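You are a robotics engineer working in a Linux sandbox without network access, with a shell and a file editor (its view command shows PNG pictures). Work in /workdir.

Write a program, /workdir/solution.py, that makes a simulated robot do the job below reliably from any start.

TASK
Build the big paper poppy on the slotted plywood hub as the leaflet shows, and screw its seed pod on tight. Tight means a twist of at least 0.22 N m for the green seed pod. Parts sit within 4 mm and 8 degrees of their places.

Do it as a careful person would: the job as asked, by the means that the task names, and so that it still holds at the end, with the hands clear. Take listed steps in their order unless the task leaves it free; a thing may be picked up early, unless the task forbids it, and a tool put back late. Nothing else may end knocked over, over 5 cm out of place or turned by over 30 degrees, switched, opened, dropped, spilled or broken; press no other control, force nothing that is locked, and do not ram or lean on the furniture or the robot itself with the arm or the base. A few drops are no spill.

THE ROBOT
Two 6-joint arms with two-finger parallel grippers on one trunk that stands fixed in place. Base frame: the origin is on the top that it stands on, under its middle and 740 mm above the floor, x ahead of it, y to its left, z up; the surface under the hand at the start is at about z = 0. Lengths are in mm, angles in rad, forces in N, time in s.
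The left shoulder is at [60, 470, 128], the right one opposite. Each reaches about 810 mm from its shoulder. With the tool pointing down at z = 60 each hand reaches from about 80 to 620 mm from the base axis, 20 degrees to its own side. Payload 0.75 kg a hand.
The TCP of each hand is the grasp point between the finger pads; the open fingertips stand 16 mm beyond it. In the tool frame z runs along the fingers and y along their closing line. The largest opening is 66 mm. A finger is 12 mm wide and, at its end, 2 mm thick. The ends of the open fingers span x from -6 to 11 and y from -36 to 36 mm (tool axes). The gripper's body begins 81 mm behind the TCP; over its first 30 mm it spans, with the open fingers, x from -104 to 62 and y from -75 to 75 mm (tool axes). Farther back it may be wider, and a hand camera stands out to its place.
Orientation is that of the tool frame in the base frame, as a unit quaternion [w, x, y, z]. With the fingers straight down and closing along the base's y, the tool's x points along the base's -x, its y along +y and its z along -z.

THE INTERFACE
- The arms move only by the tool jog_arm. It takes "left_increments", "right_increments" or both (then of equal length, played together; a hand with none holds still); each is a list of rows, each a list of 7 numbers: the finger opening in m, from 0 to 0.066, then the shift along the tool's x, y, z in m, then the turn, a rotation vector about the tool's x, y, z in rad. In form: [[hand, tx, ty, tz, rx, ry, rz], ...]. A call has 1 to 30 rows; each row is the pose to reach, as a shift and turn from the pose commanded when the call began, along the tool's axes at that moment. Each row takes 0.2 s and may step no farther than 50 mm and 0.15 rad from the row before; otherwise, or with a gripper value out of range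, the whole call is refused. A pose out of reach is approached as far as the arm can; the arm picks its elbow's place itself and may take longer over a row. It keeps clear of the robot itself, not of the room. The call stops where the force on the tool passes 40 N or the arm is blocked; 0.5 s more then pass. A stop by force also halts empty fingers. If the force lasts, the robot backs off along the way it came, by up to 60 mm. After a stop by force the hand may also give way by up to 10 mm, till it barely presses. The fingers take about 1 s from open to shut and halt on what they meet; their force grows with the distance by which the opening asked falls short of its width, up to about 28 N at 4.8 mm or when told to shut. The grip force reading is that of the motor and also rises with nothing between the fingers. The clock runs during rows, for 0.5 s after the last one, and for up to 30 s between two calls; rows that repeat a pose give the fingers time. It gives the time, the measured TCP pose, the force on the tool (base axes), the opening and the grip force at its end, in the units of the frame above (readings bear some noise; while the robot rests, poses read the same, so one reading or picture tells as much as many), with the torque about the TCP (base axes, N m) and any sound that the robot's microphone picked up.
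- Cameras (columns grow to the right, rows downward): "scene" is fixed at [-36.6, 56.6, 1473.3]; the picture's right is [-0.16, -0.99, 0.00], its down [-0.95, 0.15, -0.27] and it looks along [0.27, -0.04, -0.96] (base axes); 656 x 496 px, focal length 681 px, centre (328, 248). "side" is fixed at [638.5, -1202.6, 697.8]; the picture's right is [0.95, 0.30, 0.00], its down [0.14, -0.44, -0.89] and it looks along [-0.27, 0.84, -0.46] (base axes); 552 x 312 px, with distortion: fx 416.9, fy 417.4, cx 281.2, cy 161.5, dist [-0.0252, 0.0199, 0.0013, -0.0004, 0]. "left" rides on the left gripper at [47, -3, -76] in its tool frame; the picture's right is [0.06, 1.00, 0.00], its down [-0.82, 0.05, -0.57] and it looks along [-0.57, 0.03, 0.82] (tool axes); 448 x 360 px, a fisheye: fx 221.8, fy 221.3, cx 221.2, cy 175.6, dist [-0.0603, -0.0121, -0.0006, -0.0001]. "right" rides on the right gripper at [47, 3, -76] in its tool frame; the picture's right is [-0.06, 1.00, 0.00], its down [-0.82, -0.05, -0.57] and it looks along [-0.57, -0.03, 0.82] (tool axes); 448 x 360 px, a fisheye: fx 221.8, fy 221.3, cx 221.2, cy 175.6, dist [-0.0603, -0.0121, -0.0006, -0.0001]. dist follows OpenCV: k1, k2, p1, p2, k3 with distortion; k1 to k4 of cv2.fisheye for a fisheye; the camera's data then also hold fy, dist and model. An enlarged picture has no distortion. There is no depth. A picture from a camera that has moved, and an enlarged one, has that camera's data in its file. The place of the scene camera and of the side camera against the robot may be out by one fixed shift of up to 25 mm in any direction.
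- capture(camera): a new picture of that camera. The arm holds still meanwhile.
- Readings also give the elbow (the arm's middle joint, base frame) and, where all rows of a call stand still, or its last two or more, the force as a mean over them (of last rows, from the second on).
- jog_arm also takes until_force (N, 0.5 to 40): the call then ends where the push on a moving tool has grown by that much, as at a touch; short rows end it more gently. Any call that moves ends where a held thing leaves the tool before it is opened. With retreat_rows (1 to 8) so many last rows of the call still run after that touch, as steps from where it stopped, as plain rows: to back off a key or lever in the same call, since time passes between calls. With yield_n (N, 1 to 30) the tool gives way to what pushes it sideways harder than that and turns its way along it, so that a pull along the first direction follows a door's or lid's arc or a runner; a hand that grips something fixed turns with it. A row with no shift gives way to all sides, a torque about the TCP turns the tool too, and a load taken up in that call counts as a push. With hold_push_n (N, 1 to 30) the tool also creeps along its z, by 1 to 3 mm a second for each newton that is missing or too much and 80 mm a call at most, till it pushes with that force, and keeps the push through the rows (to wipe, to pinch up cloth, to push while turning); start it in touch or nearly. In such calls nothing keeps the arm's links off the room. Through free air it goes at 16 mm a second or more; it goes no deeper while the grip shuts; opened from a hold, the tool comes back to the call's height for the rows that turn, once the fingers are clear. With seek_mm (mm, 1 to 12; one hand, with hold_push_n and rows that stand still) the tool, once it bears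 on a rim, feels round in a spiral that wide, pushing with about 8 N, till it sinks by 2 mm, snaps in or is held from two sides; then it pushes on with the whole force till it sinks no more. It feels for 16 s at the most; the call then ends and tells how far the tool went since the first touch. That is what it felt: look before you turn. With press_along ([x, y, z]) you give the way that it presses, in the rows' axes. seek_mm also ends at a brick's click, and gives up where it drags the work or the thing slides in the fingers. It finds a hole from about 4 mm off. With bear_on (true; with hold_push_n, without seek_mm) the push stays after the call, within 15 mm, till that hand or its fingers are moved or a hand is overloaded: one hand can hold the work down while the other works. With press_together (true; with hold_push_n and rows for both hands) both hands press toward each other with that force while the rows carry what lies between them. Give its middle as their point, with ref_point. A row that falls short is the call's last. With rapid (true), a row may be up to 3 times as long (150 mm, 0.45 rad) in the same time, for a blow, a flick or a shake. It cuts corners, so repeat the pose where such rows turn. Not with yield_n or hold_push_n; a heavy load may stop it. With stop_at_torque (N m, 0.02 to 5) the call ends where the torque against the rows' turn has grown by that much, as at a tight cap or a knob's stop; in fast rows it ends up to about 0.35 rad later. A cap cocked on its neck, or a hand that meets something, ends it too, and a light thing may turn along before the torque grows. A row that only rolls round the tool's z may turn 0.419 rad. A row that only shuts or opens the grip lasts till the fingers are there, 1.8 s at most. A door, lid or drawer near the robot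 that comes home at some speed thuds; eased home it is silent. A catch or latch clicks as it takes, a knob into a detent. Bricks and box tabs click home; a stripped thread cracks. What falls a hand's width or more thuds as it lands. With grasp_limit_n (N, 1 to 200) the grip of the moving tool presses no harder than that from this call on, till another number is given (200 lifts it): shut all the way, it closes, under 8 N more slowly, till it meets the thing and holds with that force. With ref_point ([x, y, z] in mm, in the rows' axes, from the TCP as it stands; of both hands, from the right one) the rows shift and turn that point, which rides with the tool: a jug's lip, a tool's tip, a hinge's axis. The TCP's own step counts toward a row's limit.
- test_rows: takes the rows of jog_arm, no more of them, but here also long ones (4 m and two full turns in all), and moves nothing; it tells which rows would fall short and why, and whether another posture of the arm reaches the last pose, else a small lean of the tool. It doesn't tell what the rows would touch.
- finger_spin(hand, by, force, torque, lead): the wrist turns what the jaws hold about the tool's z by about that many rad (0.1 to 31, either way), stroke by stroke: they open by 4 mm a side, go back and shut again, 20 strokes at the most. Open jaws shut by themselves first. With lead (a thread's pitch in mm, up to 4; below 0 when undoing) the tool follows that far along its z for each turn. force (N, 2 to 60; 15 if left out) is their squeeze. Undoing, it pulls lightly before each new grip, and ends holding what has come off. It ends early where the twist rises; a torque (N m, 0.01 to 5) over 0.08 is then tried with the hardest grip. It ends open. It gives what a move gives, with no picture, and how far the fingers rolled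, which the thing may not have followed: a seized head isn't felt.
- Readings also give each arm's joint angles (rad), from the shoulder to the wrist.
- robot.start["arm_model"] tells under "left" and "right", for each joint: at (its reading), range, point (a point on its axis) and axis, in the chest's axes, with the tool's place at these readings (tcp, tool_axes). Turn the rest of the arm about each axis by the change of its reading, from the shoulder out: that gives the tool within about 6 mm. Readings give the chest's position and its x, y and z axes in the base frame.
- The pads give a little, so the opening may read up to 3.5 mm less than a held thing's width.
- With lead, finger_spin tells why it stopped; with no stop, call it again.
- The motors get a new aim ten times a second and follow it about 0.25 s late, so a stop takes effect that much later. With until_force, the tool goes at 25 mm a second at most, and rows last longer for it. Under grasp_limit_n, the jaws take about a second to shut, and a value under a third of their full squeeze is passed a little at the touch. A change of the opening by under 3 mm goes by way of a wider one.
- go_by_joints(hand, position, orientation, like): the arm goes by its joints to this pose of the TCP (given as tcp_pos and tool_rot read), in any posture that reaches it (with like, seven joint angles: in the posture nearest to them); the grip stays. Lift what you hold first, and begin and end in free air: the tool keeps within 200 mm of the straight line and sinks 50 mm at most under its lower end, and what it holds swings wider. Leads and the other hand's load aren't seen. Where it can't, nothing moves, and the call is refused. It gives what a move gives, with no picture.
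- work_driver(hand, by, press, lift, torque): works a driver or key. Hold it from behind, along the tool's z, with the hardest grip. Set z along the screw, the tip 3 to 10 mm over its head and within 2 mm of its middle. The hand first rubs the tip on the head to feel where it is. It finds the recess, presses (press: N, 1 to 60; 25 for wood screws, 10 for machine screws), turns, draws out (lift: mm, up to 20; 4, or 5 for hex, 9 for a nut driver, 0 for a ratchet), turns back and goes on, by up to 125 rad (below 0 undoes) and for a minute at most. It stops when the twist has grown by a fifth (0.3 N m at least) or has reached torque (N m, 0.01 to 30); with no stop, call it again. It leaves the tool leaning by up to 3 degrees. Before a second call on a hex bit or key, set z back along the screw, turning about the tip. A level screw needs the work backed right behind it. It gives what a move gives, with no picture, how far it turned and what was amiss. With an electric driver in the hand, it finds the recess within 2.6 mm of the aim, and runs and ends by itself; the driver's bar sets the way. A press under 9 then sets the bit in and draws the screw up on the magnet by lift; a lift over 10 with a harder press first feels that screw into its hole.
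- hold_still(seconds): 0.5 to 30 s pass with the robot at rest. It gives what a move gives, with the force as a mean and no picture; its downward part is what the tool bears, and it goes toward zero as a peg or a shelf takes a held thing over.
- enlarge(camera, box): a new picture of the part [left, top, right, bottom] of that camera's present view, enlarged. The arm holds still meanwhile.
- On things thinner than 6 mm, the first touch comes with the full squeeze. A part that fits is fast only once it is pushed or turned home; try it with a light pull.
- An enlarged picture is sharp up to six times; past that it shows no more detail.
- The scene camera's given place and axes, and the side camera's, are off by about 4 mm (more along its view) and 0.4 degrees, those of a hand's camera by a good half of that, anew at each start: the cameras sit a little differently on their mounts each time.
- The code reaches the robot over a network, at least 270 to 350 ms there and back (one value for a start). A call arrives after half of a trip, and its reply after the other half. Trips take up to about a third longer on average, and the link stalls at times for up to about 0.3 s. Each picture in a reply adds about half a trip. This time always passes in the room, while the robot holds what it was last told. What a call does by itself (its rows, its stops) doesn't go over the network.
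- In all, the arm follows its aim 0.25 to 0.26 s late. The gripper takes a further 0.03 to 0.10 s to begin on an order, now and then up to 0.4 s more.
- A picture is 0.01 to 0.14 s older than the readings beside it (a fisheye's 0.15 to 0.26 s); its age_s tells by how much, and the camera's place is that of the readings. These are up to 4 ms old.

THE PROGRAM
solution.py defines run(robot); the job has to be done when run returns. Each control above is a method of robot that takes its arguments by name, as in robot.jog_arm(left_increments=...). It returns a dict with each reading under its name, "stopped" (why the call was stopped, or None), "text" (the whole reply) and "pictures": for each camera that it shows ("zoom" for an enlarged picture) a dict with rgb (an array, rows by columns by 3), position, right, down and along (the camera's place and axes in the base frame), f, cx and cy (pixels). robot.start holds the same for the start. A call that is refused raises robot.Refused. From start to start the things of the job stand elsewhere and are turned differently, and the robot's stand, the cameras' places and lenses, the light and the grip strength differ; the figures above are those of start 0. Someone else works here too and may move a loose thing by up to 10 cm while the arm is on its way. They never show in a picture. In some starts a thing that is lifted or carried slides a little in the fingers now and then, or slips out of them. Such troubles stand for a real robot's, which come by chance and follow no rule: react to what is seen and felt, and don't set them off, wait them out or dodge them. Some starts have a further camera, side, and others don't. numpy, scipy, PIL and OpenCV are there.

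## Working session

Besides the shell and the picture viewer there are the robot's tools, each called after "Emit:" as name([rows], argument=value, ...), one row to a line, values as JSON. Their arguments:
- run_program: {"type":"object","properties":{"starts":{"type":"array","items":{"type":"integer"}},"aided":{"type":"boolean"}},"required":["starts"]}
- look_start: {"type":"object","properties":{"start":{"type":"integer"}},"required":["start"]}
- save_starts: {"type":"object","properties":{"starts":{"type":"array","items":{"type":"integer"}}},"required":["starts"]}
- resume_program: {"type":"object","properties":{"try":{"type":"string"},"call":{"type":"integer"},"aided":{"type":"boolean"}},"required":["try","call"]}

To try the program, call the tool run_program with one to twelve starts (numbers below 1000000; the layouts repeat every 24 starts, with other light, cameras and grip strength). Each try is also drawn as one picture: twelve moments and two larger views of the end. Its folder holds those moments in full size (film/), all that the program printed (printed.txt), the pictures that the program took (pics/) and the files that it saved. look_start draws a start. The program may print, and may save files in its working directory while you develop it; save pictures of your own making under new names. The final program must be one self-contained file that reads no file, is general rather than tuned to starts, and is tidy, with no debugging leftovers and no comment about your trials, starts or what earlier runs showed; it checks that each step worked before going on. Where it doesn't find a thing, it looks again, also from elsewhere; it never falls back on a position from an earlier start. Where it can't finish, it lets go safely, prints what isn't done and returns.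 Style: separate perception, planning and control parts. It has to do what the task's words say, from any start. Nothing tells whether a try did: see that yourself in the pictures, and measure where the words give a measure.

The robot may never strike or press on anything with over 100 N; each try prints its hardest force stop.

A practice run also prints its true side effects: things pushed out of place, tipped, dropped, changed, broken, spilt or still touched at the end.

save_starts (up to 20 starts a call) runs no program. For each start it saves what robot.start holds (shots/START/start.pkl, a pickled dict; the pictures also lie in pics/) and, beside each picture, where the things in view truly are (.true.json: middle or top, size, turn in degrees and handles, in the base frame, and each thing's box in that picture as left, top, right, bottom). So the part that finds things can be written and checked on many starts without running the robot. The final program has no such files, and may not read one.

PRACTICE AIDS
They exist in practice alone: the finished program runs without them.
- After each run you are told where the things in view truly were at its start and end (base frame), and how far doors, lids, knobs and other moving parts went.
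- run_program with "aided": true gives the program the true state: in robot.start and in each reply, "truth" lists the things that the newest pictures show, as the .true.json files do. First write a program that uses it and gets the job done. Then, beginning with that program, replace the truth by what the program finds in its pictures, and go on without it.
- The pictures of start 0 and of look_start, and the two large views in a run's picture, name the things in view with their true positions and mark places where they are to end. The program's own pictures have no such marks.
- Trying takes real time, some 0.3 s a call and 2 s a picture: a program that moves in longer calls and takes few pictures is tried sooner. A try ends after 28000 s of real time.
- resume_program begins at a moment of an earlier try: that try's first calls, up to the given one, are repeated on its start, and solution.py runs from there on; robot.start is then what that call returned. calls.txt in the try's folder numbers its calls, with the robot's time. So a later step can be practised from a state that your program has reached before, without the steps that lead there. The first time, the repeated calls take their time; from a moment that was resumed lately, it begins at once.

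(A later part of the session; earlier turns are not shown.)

Emit:
run_program(starts=[1,2,3], aided=true)

```text
start 1: the program crashed; ended at 6 s after 3 calls; force stops 0; side effects: none; picture: runs/010_start1/film.png
truly, at the start (base frame, mm): slotted plywood hub middle [301.0, -71.0, 30.0], turned -94.0 degrees; large red petal middle [236.0, 356.0, 14.0], turned -69.0 degrees; large red petal middle [470.0, 410.0, 8.0], turned 18.0 degrees; large red petal middle [285.0, 194.0, 36.0], turned 90.0 degrees; large red petal middle [481.0, 105.0, 20.0], turned 151.0 degrees; small orange petal middle [229.0, -281.0, 15.0], turned -43.0 degrees; small orange petal middle [507.0, -54.0, 9.0], turned 113.0 degrees; small orange petal middle [285.0, -414.0, 53.0], turned -90.0 degrees; small orange petal middle [460.0, -476.0, 9.0], turned 41.0 degrees; black stamen ring middle [101.0, -31.0, 6.0], turned 11.0 degrees; green seed pod middle [140.0, -152.0, 15.0], turned -105.0 degrees; large petal board middle [371.0, 213.0, 14.0], turned -90.0 degrees; small petal board middle [354.0, -304.0, 14.0], turned -90.0 degrees; leaflet middle [702.0, -70.0, 133.0], turned -91.0 degrees
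truly, at the end (base frame, mm): slotted plywood hub middle [301.0, -71.0, 30.0], turned -94.0 degrees; large red petal middle [236.0, 356.0, 14.0], turned -69.0 degrees; large red petal middle [470.0, 410.0, 8.0], turned 18.0 degrees; large red petal middle [285.0, 194.0, 36.0], turned 90.0 degrees; large red petal middle [481.0, 105.0, 20.0], turned 151.0 degrees; small orange petal middle [229.0, -281.0, 15.0], turned -43.0 degrees; small orange petal middle [507.0, -54.0, 9.0], turned 113.0 degrees; small orange petal middle [285.0, -414.0, 53.0], turned -90.0 degrees; small orange petal middle [460.0, -476.0, 9.0], turned 41.0 degrees; black stamen ring middle [101.0, -31.0, 6.0], turned 11.0 degrees; green seed pod middle [140.0, -152.0, 15.0], turned -105.0 degrees; large petal board middle [371.0, 213.0, 14.0], turned -90.0 degrees; small petal board middle [354.0, -304.0, 14.0], turned -90.0 degrees; leaflet middle [702.0, -70.0, 133.0], turned -91.0 degrees
resync 0.9 None [-0.02  7.32  3.18 -0.14 -0.5   1.96]
resync 2.0 None [-0.73  6.76  2.67  2.35  0.3  -2.28]
Traceback (most recent call last):
  File "solution.py", line 794, in run
    go(a,G);v=eyes.from_hand(a,hub[:3,3]+(0,0,20),95)
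    ~~^^^^^
  File "solution.py", line 782, in go
    a=arm.rig.angles_for(arm.side,G); assert arm.kin.slack(a)>0,(a,arm.kin.slack(a)); return arm.follow([a])
                                             ^^^^^^^^^^^^^^^^^^
AssertionError: (array([-1.15,  0.21,  1.86, -0.  ,  0.36, -0.  ]), np.float64(-0.04362419543514118))

start 2: the program crashed; ended at 26 s after 12 calls; force stops 0; side effects: none; picture: runs/010_start2/film.png
truly, at the start (base frame, mm): slotted plywood hub middle [360.0, 73.0, 30.0], turned -99.0 degrees; large red petal middle [269.0, 499.0, 8.0], turned 179.0 degrees; large red petal middle [434.0, 496.0, 8.0], turned -96.0 degrees; large red petal middle [285.0, 294.0, 36.0], turned 90.0 degrees; large red petal middle [457.0, 294.0, 36.0], turned 90.0 degrees; small orange petal middle [123.0, 89.0, 9.0], turned -140.0 degrees; small orange petal middle [458.0, -148.0, 26.0], turned -173.0 degrees; small orange petal middle [339.0, -445.0, 9.0], turned -121.0 degrees; small orange petal middle [156.0, -270.0, 9.0], turned -126.0 degrees; black stamen ring middle [149.0, 320.0, 6.0], turned -33.0 degrees; green seed pod middle [502.0, -4.0, 15.0], turned -96.0 degrees; large petal board middle [371.0, 313.0, 14.0], turned -90.0 degrees; small petal board middle [407.0, -211.0, 14.0], turned -84.0 degrees; leaflet middle [683.0, 13.0, 133.0], turned -82.0 degrees
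truly, at the end (base frame, mm): slotted plywood hub middle [360.0, 73.0, 30.0], turned -99.0 degrees; large red petal middle [269.0, 499.0, 8.0], turned 179.0 degrees; large red petal middle [434.0, 496.0, 8.0], turned -96.0 degrees; large red petal middle [285.0, 294.0, 36.0], turned 90.0 degrees; large red petal middle [457.0, 294.0, 36.0], turned 90.0 degrees; small orange petal middle [123.0, 89.0, 9.0], turned -140.0 degrees; small orange petal middle [458.0, -148.0, 26.0], turned -173.0 degrees; small orange petal middle [339.0, -445.0, 9.0], turned -121.0 degrees; small orange petal middle [156.0, -270.0, 9.0], turned -126.0 degrees; black stamen ring middle [149.0, 320.0, 6.0], turned -33.0 degrees; green seed pod middle [502.0, -4.0, 15.0], turned -96.0 degrees; large petal board middle [371.0, 313.0, 14.0], turned -90.0 degrees; small petal board middle [407.0, -211.0, 14.0], turned -84.0 degrees
resync 1.0 None [ 1.2   7.42  3.19  0.67 -2.16  1.19]
resync 2.2 None [-0.73  6.4   2.45  1.2  -0.45 -0.59]
left 0 [367.4 57.5 2.7 | yaw -97.7 tilt 2.6] 0.9 283 (0.1 0.1 0.1 deg, 0.07 0.08 0.08 mm) 8.9
left 1 [364.2 62.2 -4.2 | yaw -97.7 tilt 2.6] 1.0 314 (0.1 0.1 0.0 deg, 0.03 0.06 0.10 mm) 12.4
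left 2 [359.9 51.7 -5.5 | yaw -97.7 tilt 2.4] 0.99 309 (0.1 0.1 0.0 deg, 0.06 0.03 0.10 mm) 17.7
left 3 [366.2 54.5 -5.6 | yaw -97.8 tilt 2.2] 1.0 314 (0.1 0.1 0.0 deg, 0.05 0.05 0.11 mm) 21.3
Traceback (most recent call last):
  File "solution.py", line 794, in run
    go(a,G);v=eyes.from_hand(a,hub[:3,3]+(0,0,20),95)
    ~~^^^^^
  File "solution.py", line 782, in go
    a=arm.rig.angles_for(arm.side,G); assert arm.kin.slack(a)>0,(a,arm.kin.slack(a)); return arm.follow([a])
                                             ^^^^^^^^^^^^^^^^^^
AssertionError: (array([ 1.07,  0.27,  1.85, -0.  ,  0.23,  0.  ]), np.float64(-0.17395230862267694))

start 3: the program crashed; ended at 4 s after 3 calls; force stops 0; side effects: none; picture: runs/010_start3/film.png
truly, at the start (base frame, mm): slotted plywood hub middle [475.0, -131.0, 30.0], turned -84.0 degrees; large red petal middle [187.0, 322.0, 8.0], turned 117.0 degrees; large red petal middle [502.0, 375.0, 8.0], turned 128.0 degrees; large red petal middle [318.0, 93.0, 36.0], turned 93.0 degrees; large red petal middle [490.0, 101.0, 36.0], turned 93.0 degrees; small orange petal middle [109.0, -281.0, 9.0], turned 116.0 degrees; small orange petal middle [492.0, -309.0, 12.0], turned -69.0 degrees; small orange petal middle [212.0, -565.0, 9.0], turned 108.0 degrees; small orange petal middle [565.0, -495.0, 9.0], turned 116.0 degrees; black stamen ring middle [153.0, 101.0, 6.0], turned 172.0 degrees; green seed pod middle [342.0, -181.0, 15.0], turned 166.0 degrees; small petal board middle [381.0, -383.0, 14.0], turned -104.0 degrees; large petal board middle [403.0, 116.0, 14.0], turned -87.0 degrees; leaflet middle [696.0, -151.0, 133.0], turned -89.0 degrees; notebook middle [690.0, -720.0, 7.0],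 turned -82.0 degrees
truly, at the end (base frame, mm): slotted plywood hub middle [475.0, -131.0, 30.0], turned -84.0 degrees; large red petal middle [187.0, 322.0, 8.0], turned 117.0 degrees; large red petal middle [502.0, 375.0, 8.0], turned 128.0 degrees; large red petal middle [318.0, 93.0, 36.0], turned 93.0 degrees; large red petal middle [490.0, 101.0, 36.0], turned 93.0 degrees; small orange petal middle [109.0, -281.0, 9.0], turned 116.0 degrees; small orange petal middle [492.0, -309.0, 12.0], turned -69.0 degrees; small orange petal middle [212.0, -565.0, 9.0], turned 108.0 degrees; small orange petal middle [565.0, -495.0, 9.0], turned 116.0 degrees; black stamen ring middle [153.0, 101.0, 6.0], turned 172.0 degrees; green seed pod middle [342.0, -181.0, 15.0], turned 166.0 degrees; large petal board middle [403.0, 116.0, 14.0], turned -87.0 degrees; small petal board middle [381.0, -383.0, 14.0], turned -104.0 degrees; leaflet middle [696.0, -151.0, 133.0], turned -89.0 degrees
resync 0.9 None [-0.22  5.62  5.12  0.21 -3.53 -0.17]
resync 2.0 None [-0.01  2.45  2.61  0.02 -3.05  2.  ]
Traceback (most recent call last):
  File "solution.py", line 794, in run
    go(a,G);v=eyes.from_hand(a,hub[:3,3]+(0,0,20),95)
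    ~~^^^^^
  File "solution.py", line 782, in go
    a=arm.rig.angles_for(arm.side,G); assert arm.kin.slack(a)>0,(a,arm.kin.slack(a)); return arm.follow([a])
                                             ^^^^^^^^^^^^^^^^^^
AssertionError: (array([-0.97,  0.57,  1.7 , -3.14,  0.25, -3.14]), np.float64(-0.14914138352368755))
```

```bash
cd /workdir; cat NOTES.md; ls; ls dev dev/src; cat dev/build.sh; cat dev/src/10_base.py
```

```text
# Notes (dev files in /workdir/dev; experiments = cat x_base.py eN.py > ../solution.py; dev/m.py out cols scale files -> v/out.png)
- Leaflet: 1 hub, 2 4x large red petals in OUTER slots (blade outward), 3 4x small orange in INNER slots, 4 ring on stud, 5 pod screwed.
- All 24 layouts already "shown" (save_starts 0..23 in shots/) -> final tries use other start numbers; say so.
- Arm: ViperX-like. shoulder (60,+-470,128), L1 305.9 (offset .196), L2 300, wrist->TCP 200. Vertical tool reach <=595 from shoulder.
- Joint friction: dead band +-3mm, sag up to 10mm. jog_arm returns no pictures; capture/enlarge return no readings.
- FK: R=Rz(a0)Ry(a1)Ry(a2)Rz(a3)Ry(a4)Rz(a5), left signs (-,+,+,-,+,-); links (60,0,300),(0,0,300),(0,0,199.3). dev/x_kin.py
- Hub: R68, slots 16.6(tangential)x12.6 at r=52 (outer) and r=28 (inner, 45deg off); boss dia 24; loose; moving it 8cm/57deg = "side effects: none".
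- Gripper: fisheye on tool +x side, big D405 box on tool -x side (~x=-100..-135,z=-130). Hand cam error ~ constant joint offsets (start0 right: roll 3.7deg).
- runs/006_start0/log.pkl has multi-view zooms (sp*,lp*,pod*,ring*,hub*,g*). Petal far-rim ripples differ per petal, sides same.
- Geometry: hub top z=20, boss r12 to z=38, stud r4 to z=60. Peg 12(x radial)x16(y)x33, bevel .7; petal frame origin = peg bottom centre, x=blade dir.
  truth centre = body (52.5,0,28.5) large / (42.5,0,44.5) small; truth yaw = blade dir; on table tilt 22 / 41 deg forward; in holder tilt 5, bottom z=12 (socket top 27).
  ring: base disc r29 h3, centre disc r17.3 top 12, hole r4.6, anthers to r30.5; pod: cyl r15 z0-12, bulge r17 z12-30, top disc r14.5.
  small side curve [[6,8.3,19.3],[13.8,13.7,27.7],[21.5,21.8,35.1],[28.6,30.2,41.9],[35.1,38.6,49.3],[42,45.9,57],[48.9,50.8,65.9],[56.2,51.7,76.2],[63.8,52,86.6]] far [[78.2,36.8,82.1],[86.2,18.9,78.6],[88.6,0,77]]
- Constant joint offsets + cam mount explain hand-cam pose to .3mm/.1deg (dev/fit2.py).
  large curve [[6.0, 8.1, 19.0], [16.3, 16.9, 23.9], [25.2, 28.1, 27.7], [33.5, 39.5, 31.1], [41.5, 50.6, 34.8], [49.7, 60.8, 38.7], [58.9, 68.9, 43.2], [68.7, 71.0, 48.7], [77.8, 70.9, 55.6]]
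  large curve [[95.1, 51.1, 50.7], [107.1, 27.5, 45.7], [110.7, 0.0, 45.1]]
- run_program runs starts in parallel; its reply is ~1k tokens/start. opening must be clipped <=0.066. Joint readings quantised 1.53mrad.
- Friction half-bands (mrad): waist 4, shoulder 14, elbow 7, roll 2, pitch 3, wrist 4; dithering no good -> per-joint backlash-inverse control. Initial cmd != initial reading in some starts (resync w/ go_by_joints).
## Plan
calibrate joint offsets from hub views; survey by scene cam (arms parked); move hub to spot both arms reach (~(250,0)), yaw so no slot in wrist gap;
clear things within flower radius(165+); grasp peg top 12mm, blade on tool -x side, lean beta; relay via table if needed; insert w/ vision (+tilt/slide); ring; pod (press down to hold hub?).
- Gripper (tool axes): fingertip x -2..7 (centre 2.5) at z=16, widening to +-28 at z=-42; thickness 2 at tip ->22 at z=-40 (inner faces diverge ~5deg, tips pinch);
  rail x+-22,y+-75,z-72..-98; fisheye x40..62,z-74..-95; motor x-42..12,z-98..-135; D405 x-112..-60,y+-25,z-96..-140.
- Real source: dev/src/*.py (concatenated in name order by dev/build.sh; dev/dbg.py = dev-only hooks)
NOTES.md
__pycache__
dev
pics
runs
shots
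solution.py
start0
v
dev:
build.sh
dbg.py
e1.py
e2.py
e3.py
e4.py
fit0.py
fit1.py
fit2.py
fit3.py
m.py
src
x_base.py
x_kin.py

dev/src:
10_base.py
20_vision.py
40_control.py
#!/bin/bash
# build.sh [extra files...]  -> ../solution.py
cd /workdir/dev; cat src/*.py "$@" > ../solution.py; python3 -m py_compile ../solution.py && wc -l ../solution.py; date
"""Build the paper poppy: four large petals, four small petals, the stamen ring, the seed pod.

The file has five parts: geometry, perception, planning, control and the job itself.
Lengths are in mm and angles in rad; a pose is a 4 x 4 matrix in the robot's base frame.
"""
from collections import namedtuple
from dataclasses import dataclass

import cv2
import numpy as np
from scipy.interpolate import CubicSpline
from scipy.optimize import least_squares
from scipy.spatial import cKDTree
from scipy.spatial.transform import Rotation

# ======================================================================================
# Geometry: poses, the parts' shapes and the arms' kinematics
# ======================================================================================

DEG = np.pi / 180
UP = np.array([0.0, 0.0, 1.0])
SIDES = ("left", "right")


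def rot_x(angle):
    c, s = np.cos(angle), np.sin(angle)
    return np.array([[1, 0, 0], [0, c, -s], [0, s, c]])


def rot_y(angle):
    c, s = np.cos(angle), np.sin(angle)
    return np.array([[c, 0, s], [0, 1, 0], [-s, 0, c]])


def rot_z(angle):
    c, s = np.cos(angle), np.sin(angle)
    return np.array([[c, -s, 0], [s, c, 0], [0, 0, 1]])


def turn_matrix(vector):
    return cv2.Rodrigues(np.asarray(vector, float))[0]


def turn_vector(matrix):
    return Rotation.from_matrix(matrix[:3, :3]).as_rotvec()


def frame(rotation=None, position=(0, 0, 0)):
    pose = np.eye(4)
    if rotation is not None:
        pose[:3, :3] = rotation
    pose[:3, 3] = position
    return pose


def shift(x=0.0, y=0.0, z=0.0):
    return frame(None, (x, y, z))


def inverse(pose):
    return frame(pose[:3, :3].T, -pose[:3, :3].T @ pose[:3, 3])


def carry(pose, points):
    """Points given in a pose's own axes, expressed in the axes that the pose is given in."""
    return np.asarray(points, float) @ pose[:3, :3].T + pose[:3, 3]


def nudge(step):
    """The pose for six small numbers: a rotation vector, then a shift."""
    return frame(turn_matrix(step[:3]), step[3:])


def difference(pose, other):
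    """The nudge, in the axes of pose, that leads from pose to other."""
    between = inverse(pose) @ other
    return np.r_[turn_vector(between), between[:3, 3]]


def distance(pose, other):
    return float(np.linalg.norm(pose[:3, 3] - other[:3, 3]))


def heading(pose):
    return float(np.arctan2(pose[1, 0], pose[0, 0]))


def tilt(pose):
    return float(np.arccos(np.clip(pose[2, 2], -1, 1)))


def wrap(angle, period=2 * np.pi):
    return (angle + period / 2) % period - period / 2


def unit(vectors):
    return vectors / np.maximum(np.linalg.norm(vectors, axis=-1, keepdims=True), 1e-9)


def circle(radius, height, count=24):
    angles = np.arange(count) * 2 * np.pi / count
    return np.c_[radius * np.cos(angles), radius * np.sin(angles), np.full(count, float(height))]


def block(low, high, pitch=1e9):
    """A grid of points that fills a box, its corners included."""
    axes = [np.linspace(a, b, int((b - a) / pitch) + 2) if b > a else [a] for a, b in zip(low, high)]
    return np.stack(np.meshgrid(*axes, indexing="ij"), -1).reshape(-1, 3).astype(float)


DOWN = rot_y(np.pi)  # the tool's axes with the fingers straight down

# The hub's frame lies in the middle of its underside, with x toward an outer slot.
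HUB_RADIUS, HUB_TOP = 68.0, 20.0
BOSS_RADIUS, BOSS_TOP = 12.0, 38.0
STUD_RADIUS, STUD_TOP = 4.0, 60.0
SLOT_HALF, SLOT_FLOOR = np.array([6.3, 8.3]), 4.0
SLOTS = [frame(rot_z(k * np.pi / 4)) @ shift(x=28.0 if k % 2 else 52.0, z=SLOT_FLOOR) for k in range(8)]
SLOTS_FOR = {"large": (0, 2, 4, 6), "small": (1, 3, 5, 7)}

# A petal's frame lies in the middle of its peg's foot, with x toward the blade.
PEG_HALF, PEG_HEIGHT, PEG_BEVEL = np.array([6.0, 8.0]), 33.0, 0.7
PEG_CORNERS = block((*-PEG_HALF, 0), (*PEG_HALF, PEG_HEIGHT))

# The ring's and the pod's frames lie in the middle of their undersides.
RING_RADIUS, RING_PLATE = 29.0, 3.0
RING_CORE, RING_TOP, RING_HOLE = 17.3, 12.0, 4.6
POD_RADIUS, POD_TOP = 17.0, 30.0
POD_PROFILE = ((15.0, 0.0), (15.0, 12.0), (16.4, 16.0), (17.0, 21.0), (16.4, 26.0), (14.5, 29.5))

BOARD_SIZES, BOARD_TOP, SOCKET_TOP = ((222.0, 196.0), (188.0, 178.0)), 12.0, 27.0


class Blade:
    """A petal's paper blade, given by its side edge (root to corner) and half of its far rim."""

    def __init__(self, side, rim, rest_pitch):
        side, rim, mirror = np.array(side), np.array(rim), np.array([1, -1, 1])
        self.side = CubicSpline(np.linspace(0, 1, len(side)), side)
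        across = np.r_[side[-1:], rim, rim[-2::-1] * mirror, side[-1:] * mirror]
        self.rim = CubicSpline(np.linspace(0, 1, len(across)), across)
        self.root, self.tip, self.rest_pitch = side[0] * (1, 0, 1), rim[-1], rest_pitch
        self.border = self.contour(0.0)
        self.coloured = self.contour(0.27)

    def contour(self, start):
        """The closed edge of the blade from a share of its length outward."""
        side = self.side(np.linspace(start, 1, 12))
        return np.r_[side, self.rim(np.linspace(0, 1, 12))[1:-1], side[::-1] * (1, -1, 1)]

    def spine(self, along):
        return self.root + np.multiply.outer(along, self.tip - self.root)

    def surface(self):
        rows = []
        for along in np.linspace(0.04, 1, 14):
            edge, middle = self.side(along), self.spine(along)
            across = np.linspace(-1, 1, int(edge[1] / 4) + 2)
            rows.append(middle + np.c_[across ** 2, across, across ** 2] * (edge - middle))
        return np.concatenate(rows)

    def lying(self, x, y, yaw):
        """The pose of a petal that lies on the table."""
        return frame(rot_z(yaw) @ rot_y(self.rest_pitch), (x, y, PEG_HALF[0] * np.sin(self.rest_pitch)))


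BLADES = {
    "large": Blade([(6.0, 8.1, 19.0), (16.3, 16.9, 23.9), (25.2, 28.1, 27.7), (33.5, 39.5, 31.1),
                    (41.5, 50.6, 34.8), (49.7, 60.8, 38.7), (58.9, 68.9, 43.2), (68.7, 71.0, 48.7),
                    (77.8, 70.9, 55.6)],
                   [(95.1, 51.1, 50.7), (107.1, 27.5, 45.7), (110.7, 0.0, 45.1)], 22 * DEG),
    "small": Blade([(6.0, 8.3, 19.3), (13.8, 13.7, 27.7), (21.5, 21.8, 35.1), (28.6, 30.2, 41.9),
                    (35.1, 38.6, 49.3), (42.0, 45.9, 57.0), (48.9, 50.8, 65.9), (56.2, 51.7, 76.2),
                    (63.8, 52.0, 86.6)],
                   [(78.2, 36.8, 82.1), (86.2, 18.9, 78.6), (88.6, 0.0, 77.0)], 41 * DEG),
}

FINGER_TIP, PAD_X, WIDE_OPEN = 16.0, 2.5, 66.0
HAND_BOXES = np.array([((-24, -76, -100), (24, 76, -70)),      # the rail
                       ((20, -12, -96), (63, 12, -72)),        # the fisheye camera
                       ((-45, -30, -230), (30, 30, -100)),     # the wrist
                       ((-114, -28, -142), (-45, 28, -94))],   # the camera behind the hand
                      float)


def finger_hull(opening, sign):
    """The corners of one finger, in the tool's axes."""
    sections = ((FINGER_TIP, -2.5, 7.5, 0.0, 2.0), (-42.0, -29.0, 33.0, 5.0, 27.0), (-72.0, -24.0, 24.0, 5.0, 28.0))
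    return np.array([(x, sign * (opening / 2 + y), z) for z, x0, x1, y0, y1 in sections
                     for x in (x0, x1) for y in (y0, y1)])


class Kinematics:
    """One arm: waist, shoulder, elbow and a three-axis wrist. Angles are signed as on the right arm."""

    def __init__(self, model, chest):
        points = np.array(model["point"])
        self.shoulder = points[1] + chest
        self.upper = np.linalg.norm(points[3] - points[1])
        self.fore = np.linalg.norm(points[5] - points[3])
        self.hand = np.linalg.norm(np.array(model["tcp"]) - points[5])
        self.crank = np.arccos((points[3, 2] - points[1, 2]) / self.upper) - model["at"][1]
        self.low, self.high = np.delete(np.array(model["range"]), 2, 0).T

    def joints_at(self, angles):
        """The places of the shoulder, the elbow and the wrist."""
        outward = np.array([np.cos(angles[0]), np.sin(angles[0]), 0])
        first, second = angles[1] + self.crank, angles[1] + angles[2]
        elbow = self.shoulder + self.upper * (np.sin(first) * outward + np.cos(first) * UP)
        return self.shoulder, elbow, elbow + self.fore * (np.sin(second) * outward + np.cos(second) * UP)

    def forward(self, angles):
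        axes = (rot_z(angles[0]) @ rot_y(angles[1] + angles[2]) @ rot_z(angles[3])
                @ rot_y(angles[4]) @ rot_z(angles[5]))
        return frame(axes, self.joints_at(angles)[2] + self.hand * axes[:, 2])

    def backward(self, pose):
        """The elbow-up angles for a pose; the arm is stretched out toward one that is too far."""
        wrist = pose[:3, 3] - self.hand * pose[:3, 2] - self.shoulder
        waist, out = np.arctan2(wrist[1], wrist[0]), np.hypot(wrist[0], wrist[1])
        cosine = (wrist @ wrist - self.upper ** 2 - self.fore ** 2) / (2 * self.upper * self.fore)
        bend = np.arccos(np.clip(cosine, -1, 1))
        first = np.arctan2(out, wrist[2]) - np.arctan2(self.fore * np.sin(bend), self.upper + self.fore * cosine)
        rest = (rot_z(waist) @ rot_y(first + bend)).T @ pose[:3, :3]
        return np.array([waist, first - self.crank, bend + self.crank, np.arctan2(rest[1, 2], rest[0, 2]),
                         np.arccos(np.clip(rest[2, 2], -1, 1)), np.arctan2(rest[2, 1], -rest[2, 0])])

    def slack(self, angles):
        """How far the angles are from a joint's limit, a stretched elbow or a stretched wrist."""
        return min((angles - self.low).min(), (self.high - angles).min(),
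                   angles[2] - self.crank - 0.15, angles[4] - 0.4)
```

```bash
cd /workdir; cat dev/src/20_vision.py
```

```text
# ======================================================================================
# Perception: pictures, outlines of the parts, finding them, and the rig's calibration
# ======================================================================================

def camera_pose(picture):
    left, _, right = np.linalg.svd(np.c_[picture["right"], picture["down"], picture["along"]])
    return frame(left @ right, picture["position"])


class View:
    """A picture together with the best estimate of its camera's pose."""

    def __init__(self, picture, pose, angles=None):
        self.rgb = cv2.GaussianBlur(np.asarray(picture["rgb"], np.float32), (0, 0), 0.6)
        self.size = np.array(self.rgb.shape[1::-1])
        self.focal = np.array([picture["f"], picture.get("fy", picture["f"])], float)
        self.centre = np.array([picture["cx"], picture["cy"]], float) - 0.5
        self.fisheye = np.array(picture["dist"], float) if picture.get("model") == "fisheye" else None
        self.pose, self.angles = pose, angles
        self.covered = np.zeros(self.rgb.shape[:2], np.uint8)

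    def project(self, points):
        local = (np.asarray(points, float) - self.pose[:3, 3]) @ self.pose[:3, :3]
        if self.fisheye is None:
            return self.centre + self.focal * local[..., :2] / np.maximum(local[..., 2:], 1.0)
        radius = np.maximum(np.linalg.norm(local[..., :2], axis=-1, keepdims=True), 1e-9)
        angle = np.minimum(np.arctan2(radius, local[..., 2:]), 1.6)
        bent = angle * (1 + sum(k * angle ** (2 * n + 2) for n, k in enumerate(self.fisheye)))
        return self.centre + self.focal * local[..., :2] * bent / radius

    def scale(self, point):
        """Pixels per mm at a point."""
        return self.focal[0] / np.linalg.norm(point - self.pose[:3, 3])

    def colours(self, pixels, image=None):
        pixels = np.asarray(pixels, np.float32)
        return cv2.remap(self.rgb if image is None else image, pixels[..., 0], pixels[..., 1],
                         cv2.INTER_LINEAR, borderMode=cv2.BORDER_REPLICATE)

    def shows(self, pixels, covered=None):
        inside = ((pixels >= 2) & (pixels <= self.size - 3)).all(-1)
        at = np.clip(np.rint(pixels), 0, self.size - 1).astype(int)
        return inside & ((self.covered if covered is None else covered)[at[..., 1], at[..., 0]] == 0)

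    def paint(self, mask, points, convex=True, grow=0):
        """Fill the projected outline of some points into a mask."""
        pixels = np.clip(np.rint(self.project(points)), -8000, 8000).astype(np.int32)
        polygon = cv2.convexHull(pixels) if convex else pixels
        cv2.fillPoly(mask, [polygon], 1)
        if grow >= 1:
            cv2.polylines(mask, [polygon], True, 1, int(2 * grow) + 1)
        return mask

    def cover(self, points, convex=True, margin=1.0):
        """Note that something stands in the way here."""
        self.paint(self.covered, points, convex, margin * self.scale(np.mean(points, 0)))


# An outline is a set of marks on a part's edges. Each has a place, the edge's direction, a direction
# into the part, the feature that is higher inside than outside, and how exactly the shape is known.
Marks = namedtuple("Marks", "points along inward feature spread")
Fit = namedtuple("Fit", "pose share count spread")
DARK, RED, WOOD, LIGHT, GREEN = range(5)


def features(rgb):
    red, green, blue = rgb[..., 0], rgb[..., 1], rgb[..., 2]
    return np.stack([-np.maximum(red, green), red - green, red - blue, (red + green + blue) / 3,
                     1.5 * (green - np.maximum(red, blue))], -1)


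def marks(points, along, inward, feature, spread, keep=slice(None)):
    count = len(points)
    whole = (points, np.broadcast_to(along, (count, 3)), np.broadcast_to(inward, (count, 3)),
             np.broadcast_to(feature, count), np.broadcast_to(spread, count))
    return Marks(*(column[keep] for column in whole))


def joined(parts):
    return Marks(*(np.concatenate(column) for column in zip(*parts)))


def circle_marks(radius, height, feature, spread, count=48, hole=False, keep=None):
    points = circle(radius, height, count)
    outward = circle(1.0, 0.0, count)
    return marks(points, np.cross(UP, outward), outward if hole else -outward, feature, spread,
                 slice(None) if keep is None else keep(points, outward))


def inside_polygon(points, polygon):
    a, b = polygon[:, None], np.roll(polygon, 1, 0)[:, None]
    spans = (a[..., 1] > points[:, 1]) != (b[..., 1] > points[:, 1])
    crossing = a[..., 0] + (points[:, 1] - a[..., 1]) * (b[..., 0] - a[..., 0]) / (b[..., 1] - a[..., 1] + 1e-12)
    return (spans & (points[:, 0] < crossing)).sum(0) % 2 == 1


def seen_from(eye, points):
    """Points as an eye sees them that looks at the frame's origin."""
    ahead = unit(-eye)
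    right = unit(np.cross(ahead, (0.13, 0.99, 0.05) if abs(ahead[1]) < 0.8 else (0.99, 0.13, 0.05)))
    rays = points - eye
    return np.c_[rays @ right, rays @ np.cross(ahead, right)] / np.maximum(rays @ ahead, 1.0)[:, None]


def peg_marks(eye):
    """The silhouette of the peg, a box with rounded edges."""
    middle, half = np.array([0, 0, PEG_HEIGHT / 2]), np.r_[PEG_HALF, PEG_HEIGHT / 2] - PEG_BEVEL
    axes, parts = np.eye(3), []
    for run, one, two in ((0, 1, 2), (1, 0, 2), (2, 0, 1)):
        for first, second in ((1, 1), (1, -1), (-1, 1), (-1, -1)):
            foot = middle + first * half[one] * axes[one] + second * half[two] * axes[two]
            if (first * (eye - foot)[one] > 0) != (second * (eye - foot)[two] > 0):
                outward = unit(np.cross(axes[run], eye - foot))
                outward *= np.sign(outward @ (first * axes[one] + second * axes[two]))
                steps = np.linspace(-0.88, 0.88, int(half[run] * 1.2)) * half[run]
                parts.append(marks(foot + PEG_BEVEL * outward + np.outer(steps, axes[run]),
                                   axes[run], -outward, DARK, 0.08))
    return joined(parts)


def petal_outline(kind):
    blade = BLADES[kind]
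    along = np.r_[np.linspace(0.05, 0.19, 6), np.linspace(0.32, 0.97, 18)]
    edge, run = blade.side(along), unit(blade.side(along, 1))
    inward = unit((blade.spine(along) - edge) * (1.6, 1, 1.6))
    sides = [marks(edge * flip, run * flip, inward * flip, np.where(along < 0.25, DARK, RED), 0.45)
             for flip in ((1, 1, 1), (1, -1, 1))]
    across = np.linspace(0.03, 0.97, 24)
    rim = marks(blade.rim(across), unit(blade.rim(across, 1)), unit(blade.root - blade.rim(across)), RED, 2.0)
    paper = joined(sides + [rim])

    def outline(eye):
        peg = peg_marks(eye)
        corners = cv2.convexHull(seen_from(eye, PEG_CORNERS * (1.2, 1.15, 1)).astype(np.float32))[:, 0]
        clear_peg = ~inside_polygon(seen_from(eye, peg.points - peg.inward), seen_from(eye, blade.border))
        clear_paper = ~inside_polygon(seen_from(eye, paper.points), corners)
        return joined([marks(*peg, clear_peg), marks(*paper, clear_paper)])
    return outline


def slot_marks(slot):
    steps, parts = np.linspace(-0.8, 0.8, 7), []
    for run, across in ((0, 1), (1, 0)):
        for sign in (1, -1):
            points = np.full((len(steps), 3), HUB_TOP - SLOT_FLOOR)
            points[:, run], points[:, across] = steps * SLOT_HALF[run], sign * SLOT_HALF[across]
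            parts.append(marks(carry(slot, points), slot[:3, run], -sign * slot[:3, across], DARK, 0.06))
    return joined(parts)


def hub_outline(empty):
    """The edges of the empty slots and the silhouette of the disc."""
    slots = [slot_marks(SLOTS[k]) for k in empty]

    def outline(eye):
        def faces_eye(points, outward):
            return ((eye - points) * outward).sum(1) > 0
        return joined(slots + [circle_marks(HUB_RADIUS, HUB_TOP, WOOD, 0.25, 90, keep=lambda *a: ~faces_eye(*a)),
                               circle_marks(HUB_RADIUS, 0.2, WOOD, 0.4, 90, keep=faces_eye)])
    return outline


def ring_outline(eye):
    def near_side(points, outward):
        return (unit((eye - points) * (1, 1, 0)) * outward).sum(1) * np.linalg.norm(eye[:2]) > 0.2 * eye[2]
    return joined([circle_marks(RING_HOLE, RING_TOP, LIGHT, 0.1, 32, hole=True),
                   circle_marks(RING_CORE, RING_TOP, LIGHT, 0.15, 64),
                   circle_marks(RING_RADIUS, 0.0, DARK, 0.2, 90, keep=near_side)])


def pod_outline(eye):
    rings = joined([circle_marks(radius, height, GREEN, 0.25, 72) for radius, height in POD_PROFILE])
    hull = cv2.convexHull(seen_from(eye, rings.points).astype(np.float32) * 1000, returnPoints=False)[:, 0]
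    return marks(*rings, hull)


OUTLINES = {"large": petal_outline("large"), "small": petal_outline("small"), "ring": ring_outline, "pod": pod_outline}


def edges_near(view, pose, outline, reach):
    """Look along each mark's normal, up to reach mm either way, for the edge that belongs to it.

    Gives, for the marks in view, the edge's offset and the mark's spread in pixels, whether an edge
    was found at all, and how the offset changes with a nudge of the pose.
    """
    every = outline(carry(inverse(pose), view.pose[:3, 3]))
    mark = marks(*every, view.shows(view.project(carry(pose, every.points))))
    if len(mark.points) < 8:
        return None
    places = carry(pose, mark.points)
    pixels = view.project(places)
    slopes = np.stack([view.project(places + 0.1 * pose[:3, axis]) - pixels for axis in range(3)], -1) * 10
    along = unit(np.einsum("nij,nj->ni", slopes, mark.along))
    normal = along[:, ::-1] * (1, -1)
    normal *= np.where(np.einsum("ni,nij,nj->n", normal, slopes, mark.inward) > 0, -1, 1)[:, None]
    pull = np.einsum("ni,nij->nj", normal, slopes)
    scale = np.linalg.norm(pull, axis=1)
    spread = np.hypot(0.3, mark.spread * scale)
    step = np.maximum(np.maximum(reach * scale, 2.2 * spread), 3.0) / 12
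    width = np.maximum(step, 0.8)
    offsets = np.arange(-12, 13) * step[:, None]
    drop = 0
    for aside in (-1.0, 0.0, 1.0):
        line = (pixels + aside * width[:, None] * along)[:, None] + offsets[..., None] * normal[:, None]
        gap = (width[:, None] * normal)[:, None]
        change = features(view.colours(line - gap)) - features(view.colours(line + gap))
        drop = drop + np.take_along_axis(change, mark.feature[:, None, None], 2)[..., 0] / 3
    best = (drop * np.exp(-0.5 * (np.arange(-12, 13) / 11) ** 2))[:, 1:-1].argmax(1) + 1
    rows = np.arange(len(best))
    before, peak, after = drop[rows, best - 1], drop[rows, best], drop[rows, best + 1]
    fine = np.clip(0.5 * (after - before) / np.maximum(2 * peak - before - after, 1e-3), -1, 1)
    found = peak > np.where(mark.feature == LIGHT, 3.0, 7.0)
    return (best - 12 + fine) * step, spread, found, np.c_[np.cross(mark.points, pull), pull], scale


def align(view, outline, pose, doubt, reaches, anchor=None):
    """Pull an outline onto a picture's edges.

    doubt gives how far the true pose may lie from anchor: three turns and three shifts in the part's
    own axes, or the matrix that weighs them.
    """
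    anchor = pose if anchor is None else anchor
    prior = np.diag(1 / np.square(doubt)) if np.ndim(doubt) == 1 else doubt
    for reach in reaches:
        edges = edges_near(view, pose, outline, reach)
        if edges is None:
            return Fit(pose, 0.0, 0, np.full(6, np.inf))
        offset, spread, found, rates, scale = edges
        loose = np.hypot(spread, max(reach - reaches[-1], 0) * scale / 3)
        drift, step = difference(anchor, pose), np.zeros(6)
        for softness in (3.0, 2.0, 1.5, 1.5):
            weight = found / (1 + ((offset - rates @ step) / (softness * loose)) ** 2) ** 2 / loose ** 2
            firmness = rates.T @ (rates * weight[:, None]) + prior
            step = np.linalg.solve(firmness, rates.T @ (weight * offset) - prior @ drift)
        pose = pose @ nudge(step)
    agrees = found & (np.abs(offset - rates @ step) < 2.2 * spread)
    return Fit(pose, float(agrees.mean()), int(agrees.sum()), np.sqrt(np.diag(np.linalg.inv(firmness))))


class Chart:
    """A view redrawn as a map of a level plane; rows run along y and columns along x."""

    def __init__(self, view, low, high, height, pitch):
        self.low, self.pitch = np.array(low, float), pitch
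        x, y = np.meshgrid(np.arange(low[0], high[0], pitch), np.arange(low[1], high[1], pitch))
        self.points = np.dstack([x, y, np.full_like(x, height, dtype=float)])
        pixels = view.project(self.points)
        self.rgb, self.seen = view.colours(pixels), view.shows(pixels)

    def cell(self, points):
        return (np.asarray(points)[..., :2] - self.low) / self.pitch

    def place(self, cells):
        return self.low + np.asarray(cells) * self.pitch


def stencil(radius, pitch, shapes):
    """A square template with (polygon in mm, value) pairs painted on it in turn."""
    half = int(radius / pitch)
    image = np.zeros((2 * half + 1, 2 * half + 1), np.float32)
    for polygon, value in shapes:
        cv2.fillPoly(image, [np.rint((polygon[:, :2] / pitch + half) * 8).astype(np.int32)], value, shift=3)
    return image


def response(image, template):
    return cv2.filter2D(image.astype(np.float32), -1, template, borderType=cv2.BORDER_CONSTANT)


def rectangle(half_x, half_y):
    return np.array([(half_x, half_y, 0), (-half_x, half_y, 0), (-half_x, -half_y, 0), (half_x, -half_y, 0)])


Colours = namedtuple("Colours", "table wood large small dark green yellow white")


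def classify(rgb):
    """Masks of the materials, by hue, saturation and brightness."""
    hue, saturation, value = cv2.split(cv2.cvtColor(np.ascontiguousarray(rgb, np.float32) / 255, cv2.COLOR_RGB2HSV))
    hue = (hue + 60) % 360 - 60
    table = (hue > 125) & (hue < 215) & (saturation > 0.1)
    level = np.median(value[table]) if table.sum() > 200 else 0.65
    paper = (hue > -25) & (hue < 27) & (saturation > 0.45) & (value > 0.55 * level)
    return Colours(table=table & (value > 0.3 * level),
                   wood=(hue >= 27) & (hue < 66) & (saturation > 0.17) & (value > 0.7 * level),
                   large=paper & (hue < 7.5), small=paper & (hue >= 7.5),
                   dark=(value < 0.68 * level) & (saturation < 0.3) & ~table,
                   green=(hue >= 66) & (hue < 115) & (saturation > 0.25) & (value > 0.5 * level),
                   yellow=(hue > 38) & (hue < 66) & (saturation > 0.4) & (value > 0.5 * level),
                   white=(saturation < 0.2) & (value > 1.1 * level) & ~table)


def search_hub(view, low, high, empty=range(8)):
    """The most likely pose of the hub within a rectangle of the table, by its pattern of slots."""
    pitch = 1.5
    chart = Chart(view, np.array(low) - 80, np.array(high) + 80, HUB_TOP, pitch)
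    colours = classify(chart.rgb)
    red = chart.rgb[..., 0]
    around = cv2.morphologyEx(red, cv2.MORPH_CLOSE, np.ones((17, 17), np.uint8))
    holes = (red < 0.8 * around) & ~colours.table & chart.seen
    disc = stencil(80, pitch, [(circle(78, 0, 48), -1.0), (circle(HUB_RADIUS, 0, 48), 0.6), (circle(40, 0), 0.3)])
    roundness = response(np.where(chart.seen, colours.wood * 1.0 - colours.table, 0), disc / np.abs(disc).sum())
    best = (-np.inf, None)
    for yaw in np.arange(0, 360 if 0 < len(empty) < 8 else 90, 5) * DEG:
        slots = [frame(rot_z(yaw)) @ SLOTS[k] for k in empty]
        pattern = stencil(70, pitch, [(carry(slot, rectangle(*(SLOT_HALF + 3))), -1.0) for slot in slots]
                          + [(carry(slot, rectangle(*(SLOT_HALF - 0.5))), 1.0) for slot in slots])
        score = roundness + response(holes, pattern / max((pattern > 0).sum(), 1))
        _, top, _, cell = cv2.minMaxLoc(score)
        if top > best[0]:
            best = (top, frame(rot_z(yaw), (*chart.place(cell), 0)))
    return best[1]


class Rig:
    """What the readings leave out: each joint's zero error and each camera's error on its mount."""

    JOINT_DOUBT = np.array([1.5, 1.0, 1.0, 3.0, 2.0, 4.0]) * DEG
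    MOUNT_DOUBT = np.array([0.25 * DEG] * 3 + [1.5] * 3)
    SIGHT_DOUBT = np.array([0.15 * DEG] * 3 + [0.4] * 3)

    def __init__(self, start):
        chest = np.array(start["chest position"], float)
        self.arms = {side: Kinematics(start["arm_model"][side], chest) for side in SIDES}
        self.mounts = {side: inverse(read_pose(start, side)) @ camera_pose(start["pictures"][side]) for side in SIDES}
        self.joint_errors = {side: np.zeros(6) for side in SIDES}
        self.mount_errors = {side: np.zeros(6) for side in SIDES}
        self.scene_shift = np.zeros(3)
        self.sightings = []

    def tool(self, side, angles):
        """Where the tool truly is when the joints read these angles."""
        return self.arms[side].forward(angles + self.joint_errors[side])

    def angles_for(self, side, pose):
        """What the joints read when the tool is truly at this pose."""
        return self.arms[side].backward(pose) - self.joint_errors[side]

    def mount(self, side):
        return self.mounts[side] @ nudge(self.mount_errors[side])

    def view(self, camera, picture):
        if camera not in SIDES:
            return View(picture, shift(*self.scene_shift) @ camera_pose(picture))
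        angles = self.arms[camera].backward(camera_pose(picture) @ inverse(self.mounts[camera]))
        return View(picture, self.tool(camera, angles) @ self.mount(camera), angles)

    def add_sighting(self, side, view, fit):
        self.sightings.append((side, view.angles, inverse(view.pose) @ fit.pose, np.hypot(2 * fit.spread, self.SIGHT_DOUBT)))

    def calibrate(self, hub):
        """Fit the errors so that all sightings show one hub that lies flat on the table; gives its pose."""
        def adopt(values):
            for side, block_of_values in zip(SIDES, values[:24].reshape(2, 12)):
                self.joint_errors[side] = block_of_values[:6] * self.JOINT_DOUBT
                self.mount_errors[side] = block_of_values[6:] * self.MOUNT_DOUBT
            return frame(rot_z(heading(hub) + values[26] * DEG), (*(hub[:2, 3] + values[24:26]), 0))

        def misfit(values):
            pose = adopt(values)
            return np.concatenate([values[:24], values[24:] / 50] + [
                difference(pose, self.tool(side, angles) @ self.mount(side) @ seen) / doubt
                for side, angles, seen, doubt in self.sightings])
        return adopt(least_squares(misfit, np.zeros(27), loss="soft_l1", f_scale=2.5, max_nfev=30).x)


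def read_pose(reply, side):
    w, x, y, z = reply[side + "_tool_rot"]
    return frame(Rotation.from_quat([x, y, z, w]).as_matrix(), reply[side + "_tcp_pos"])
```

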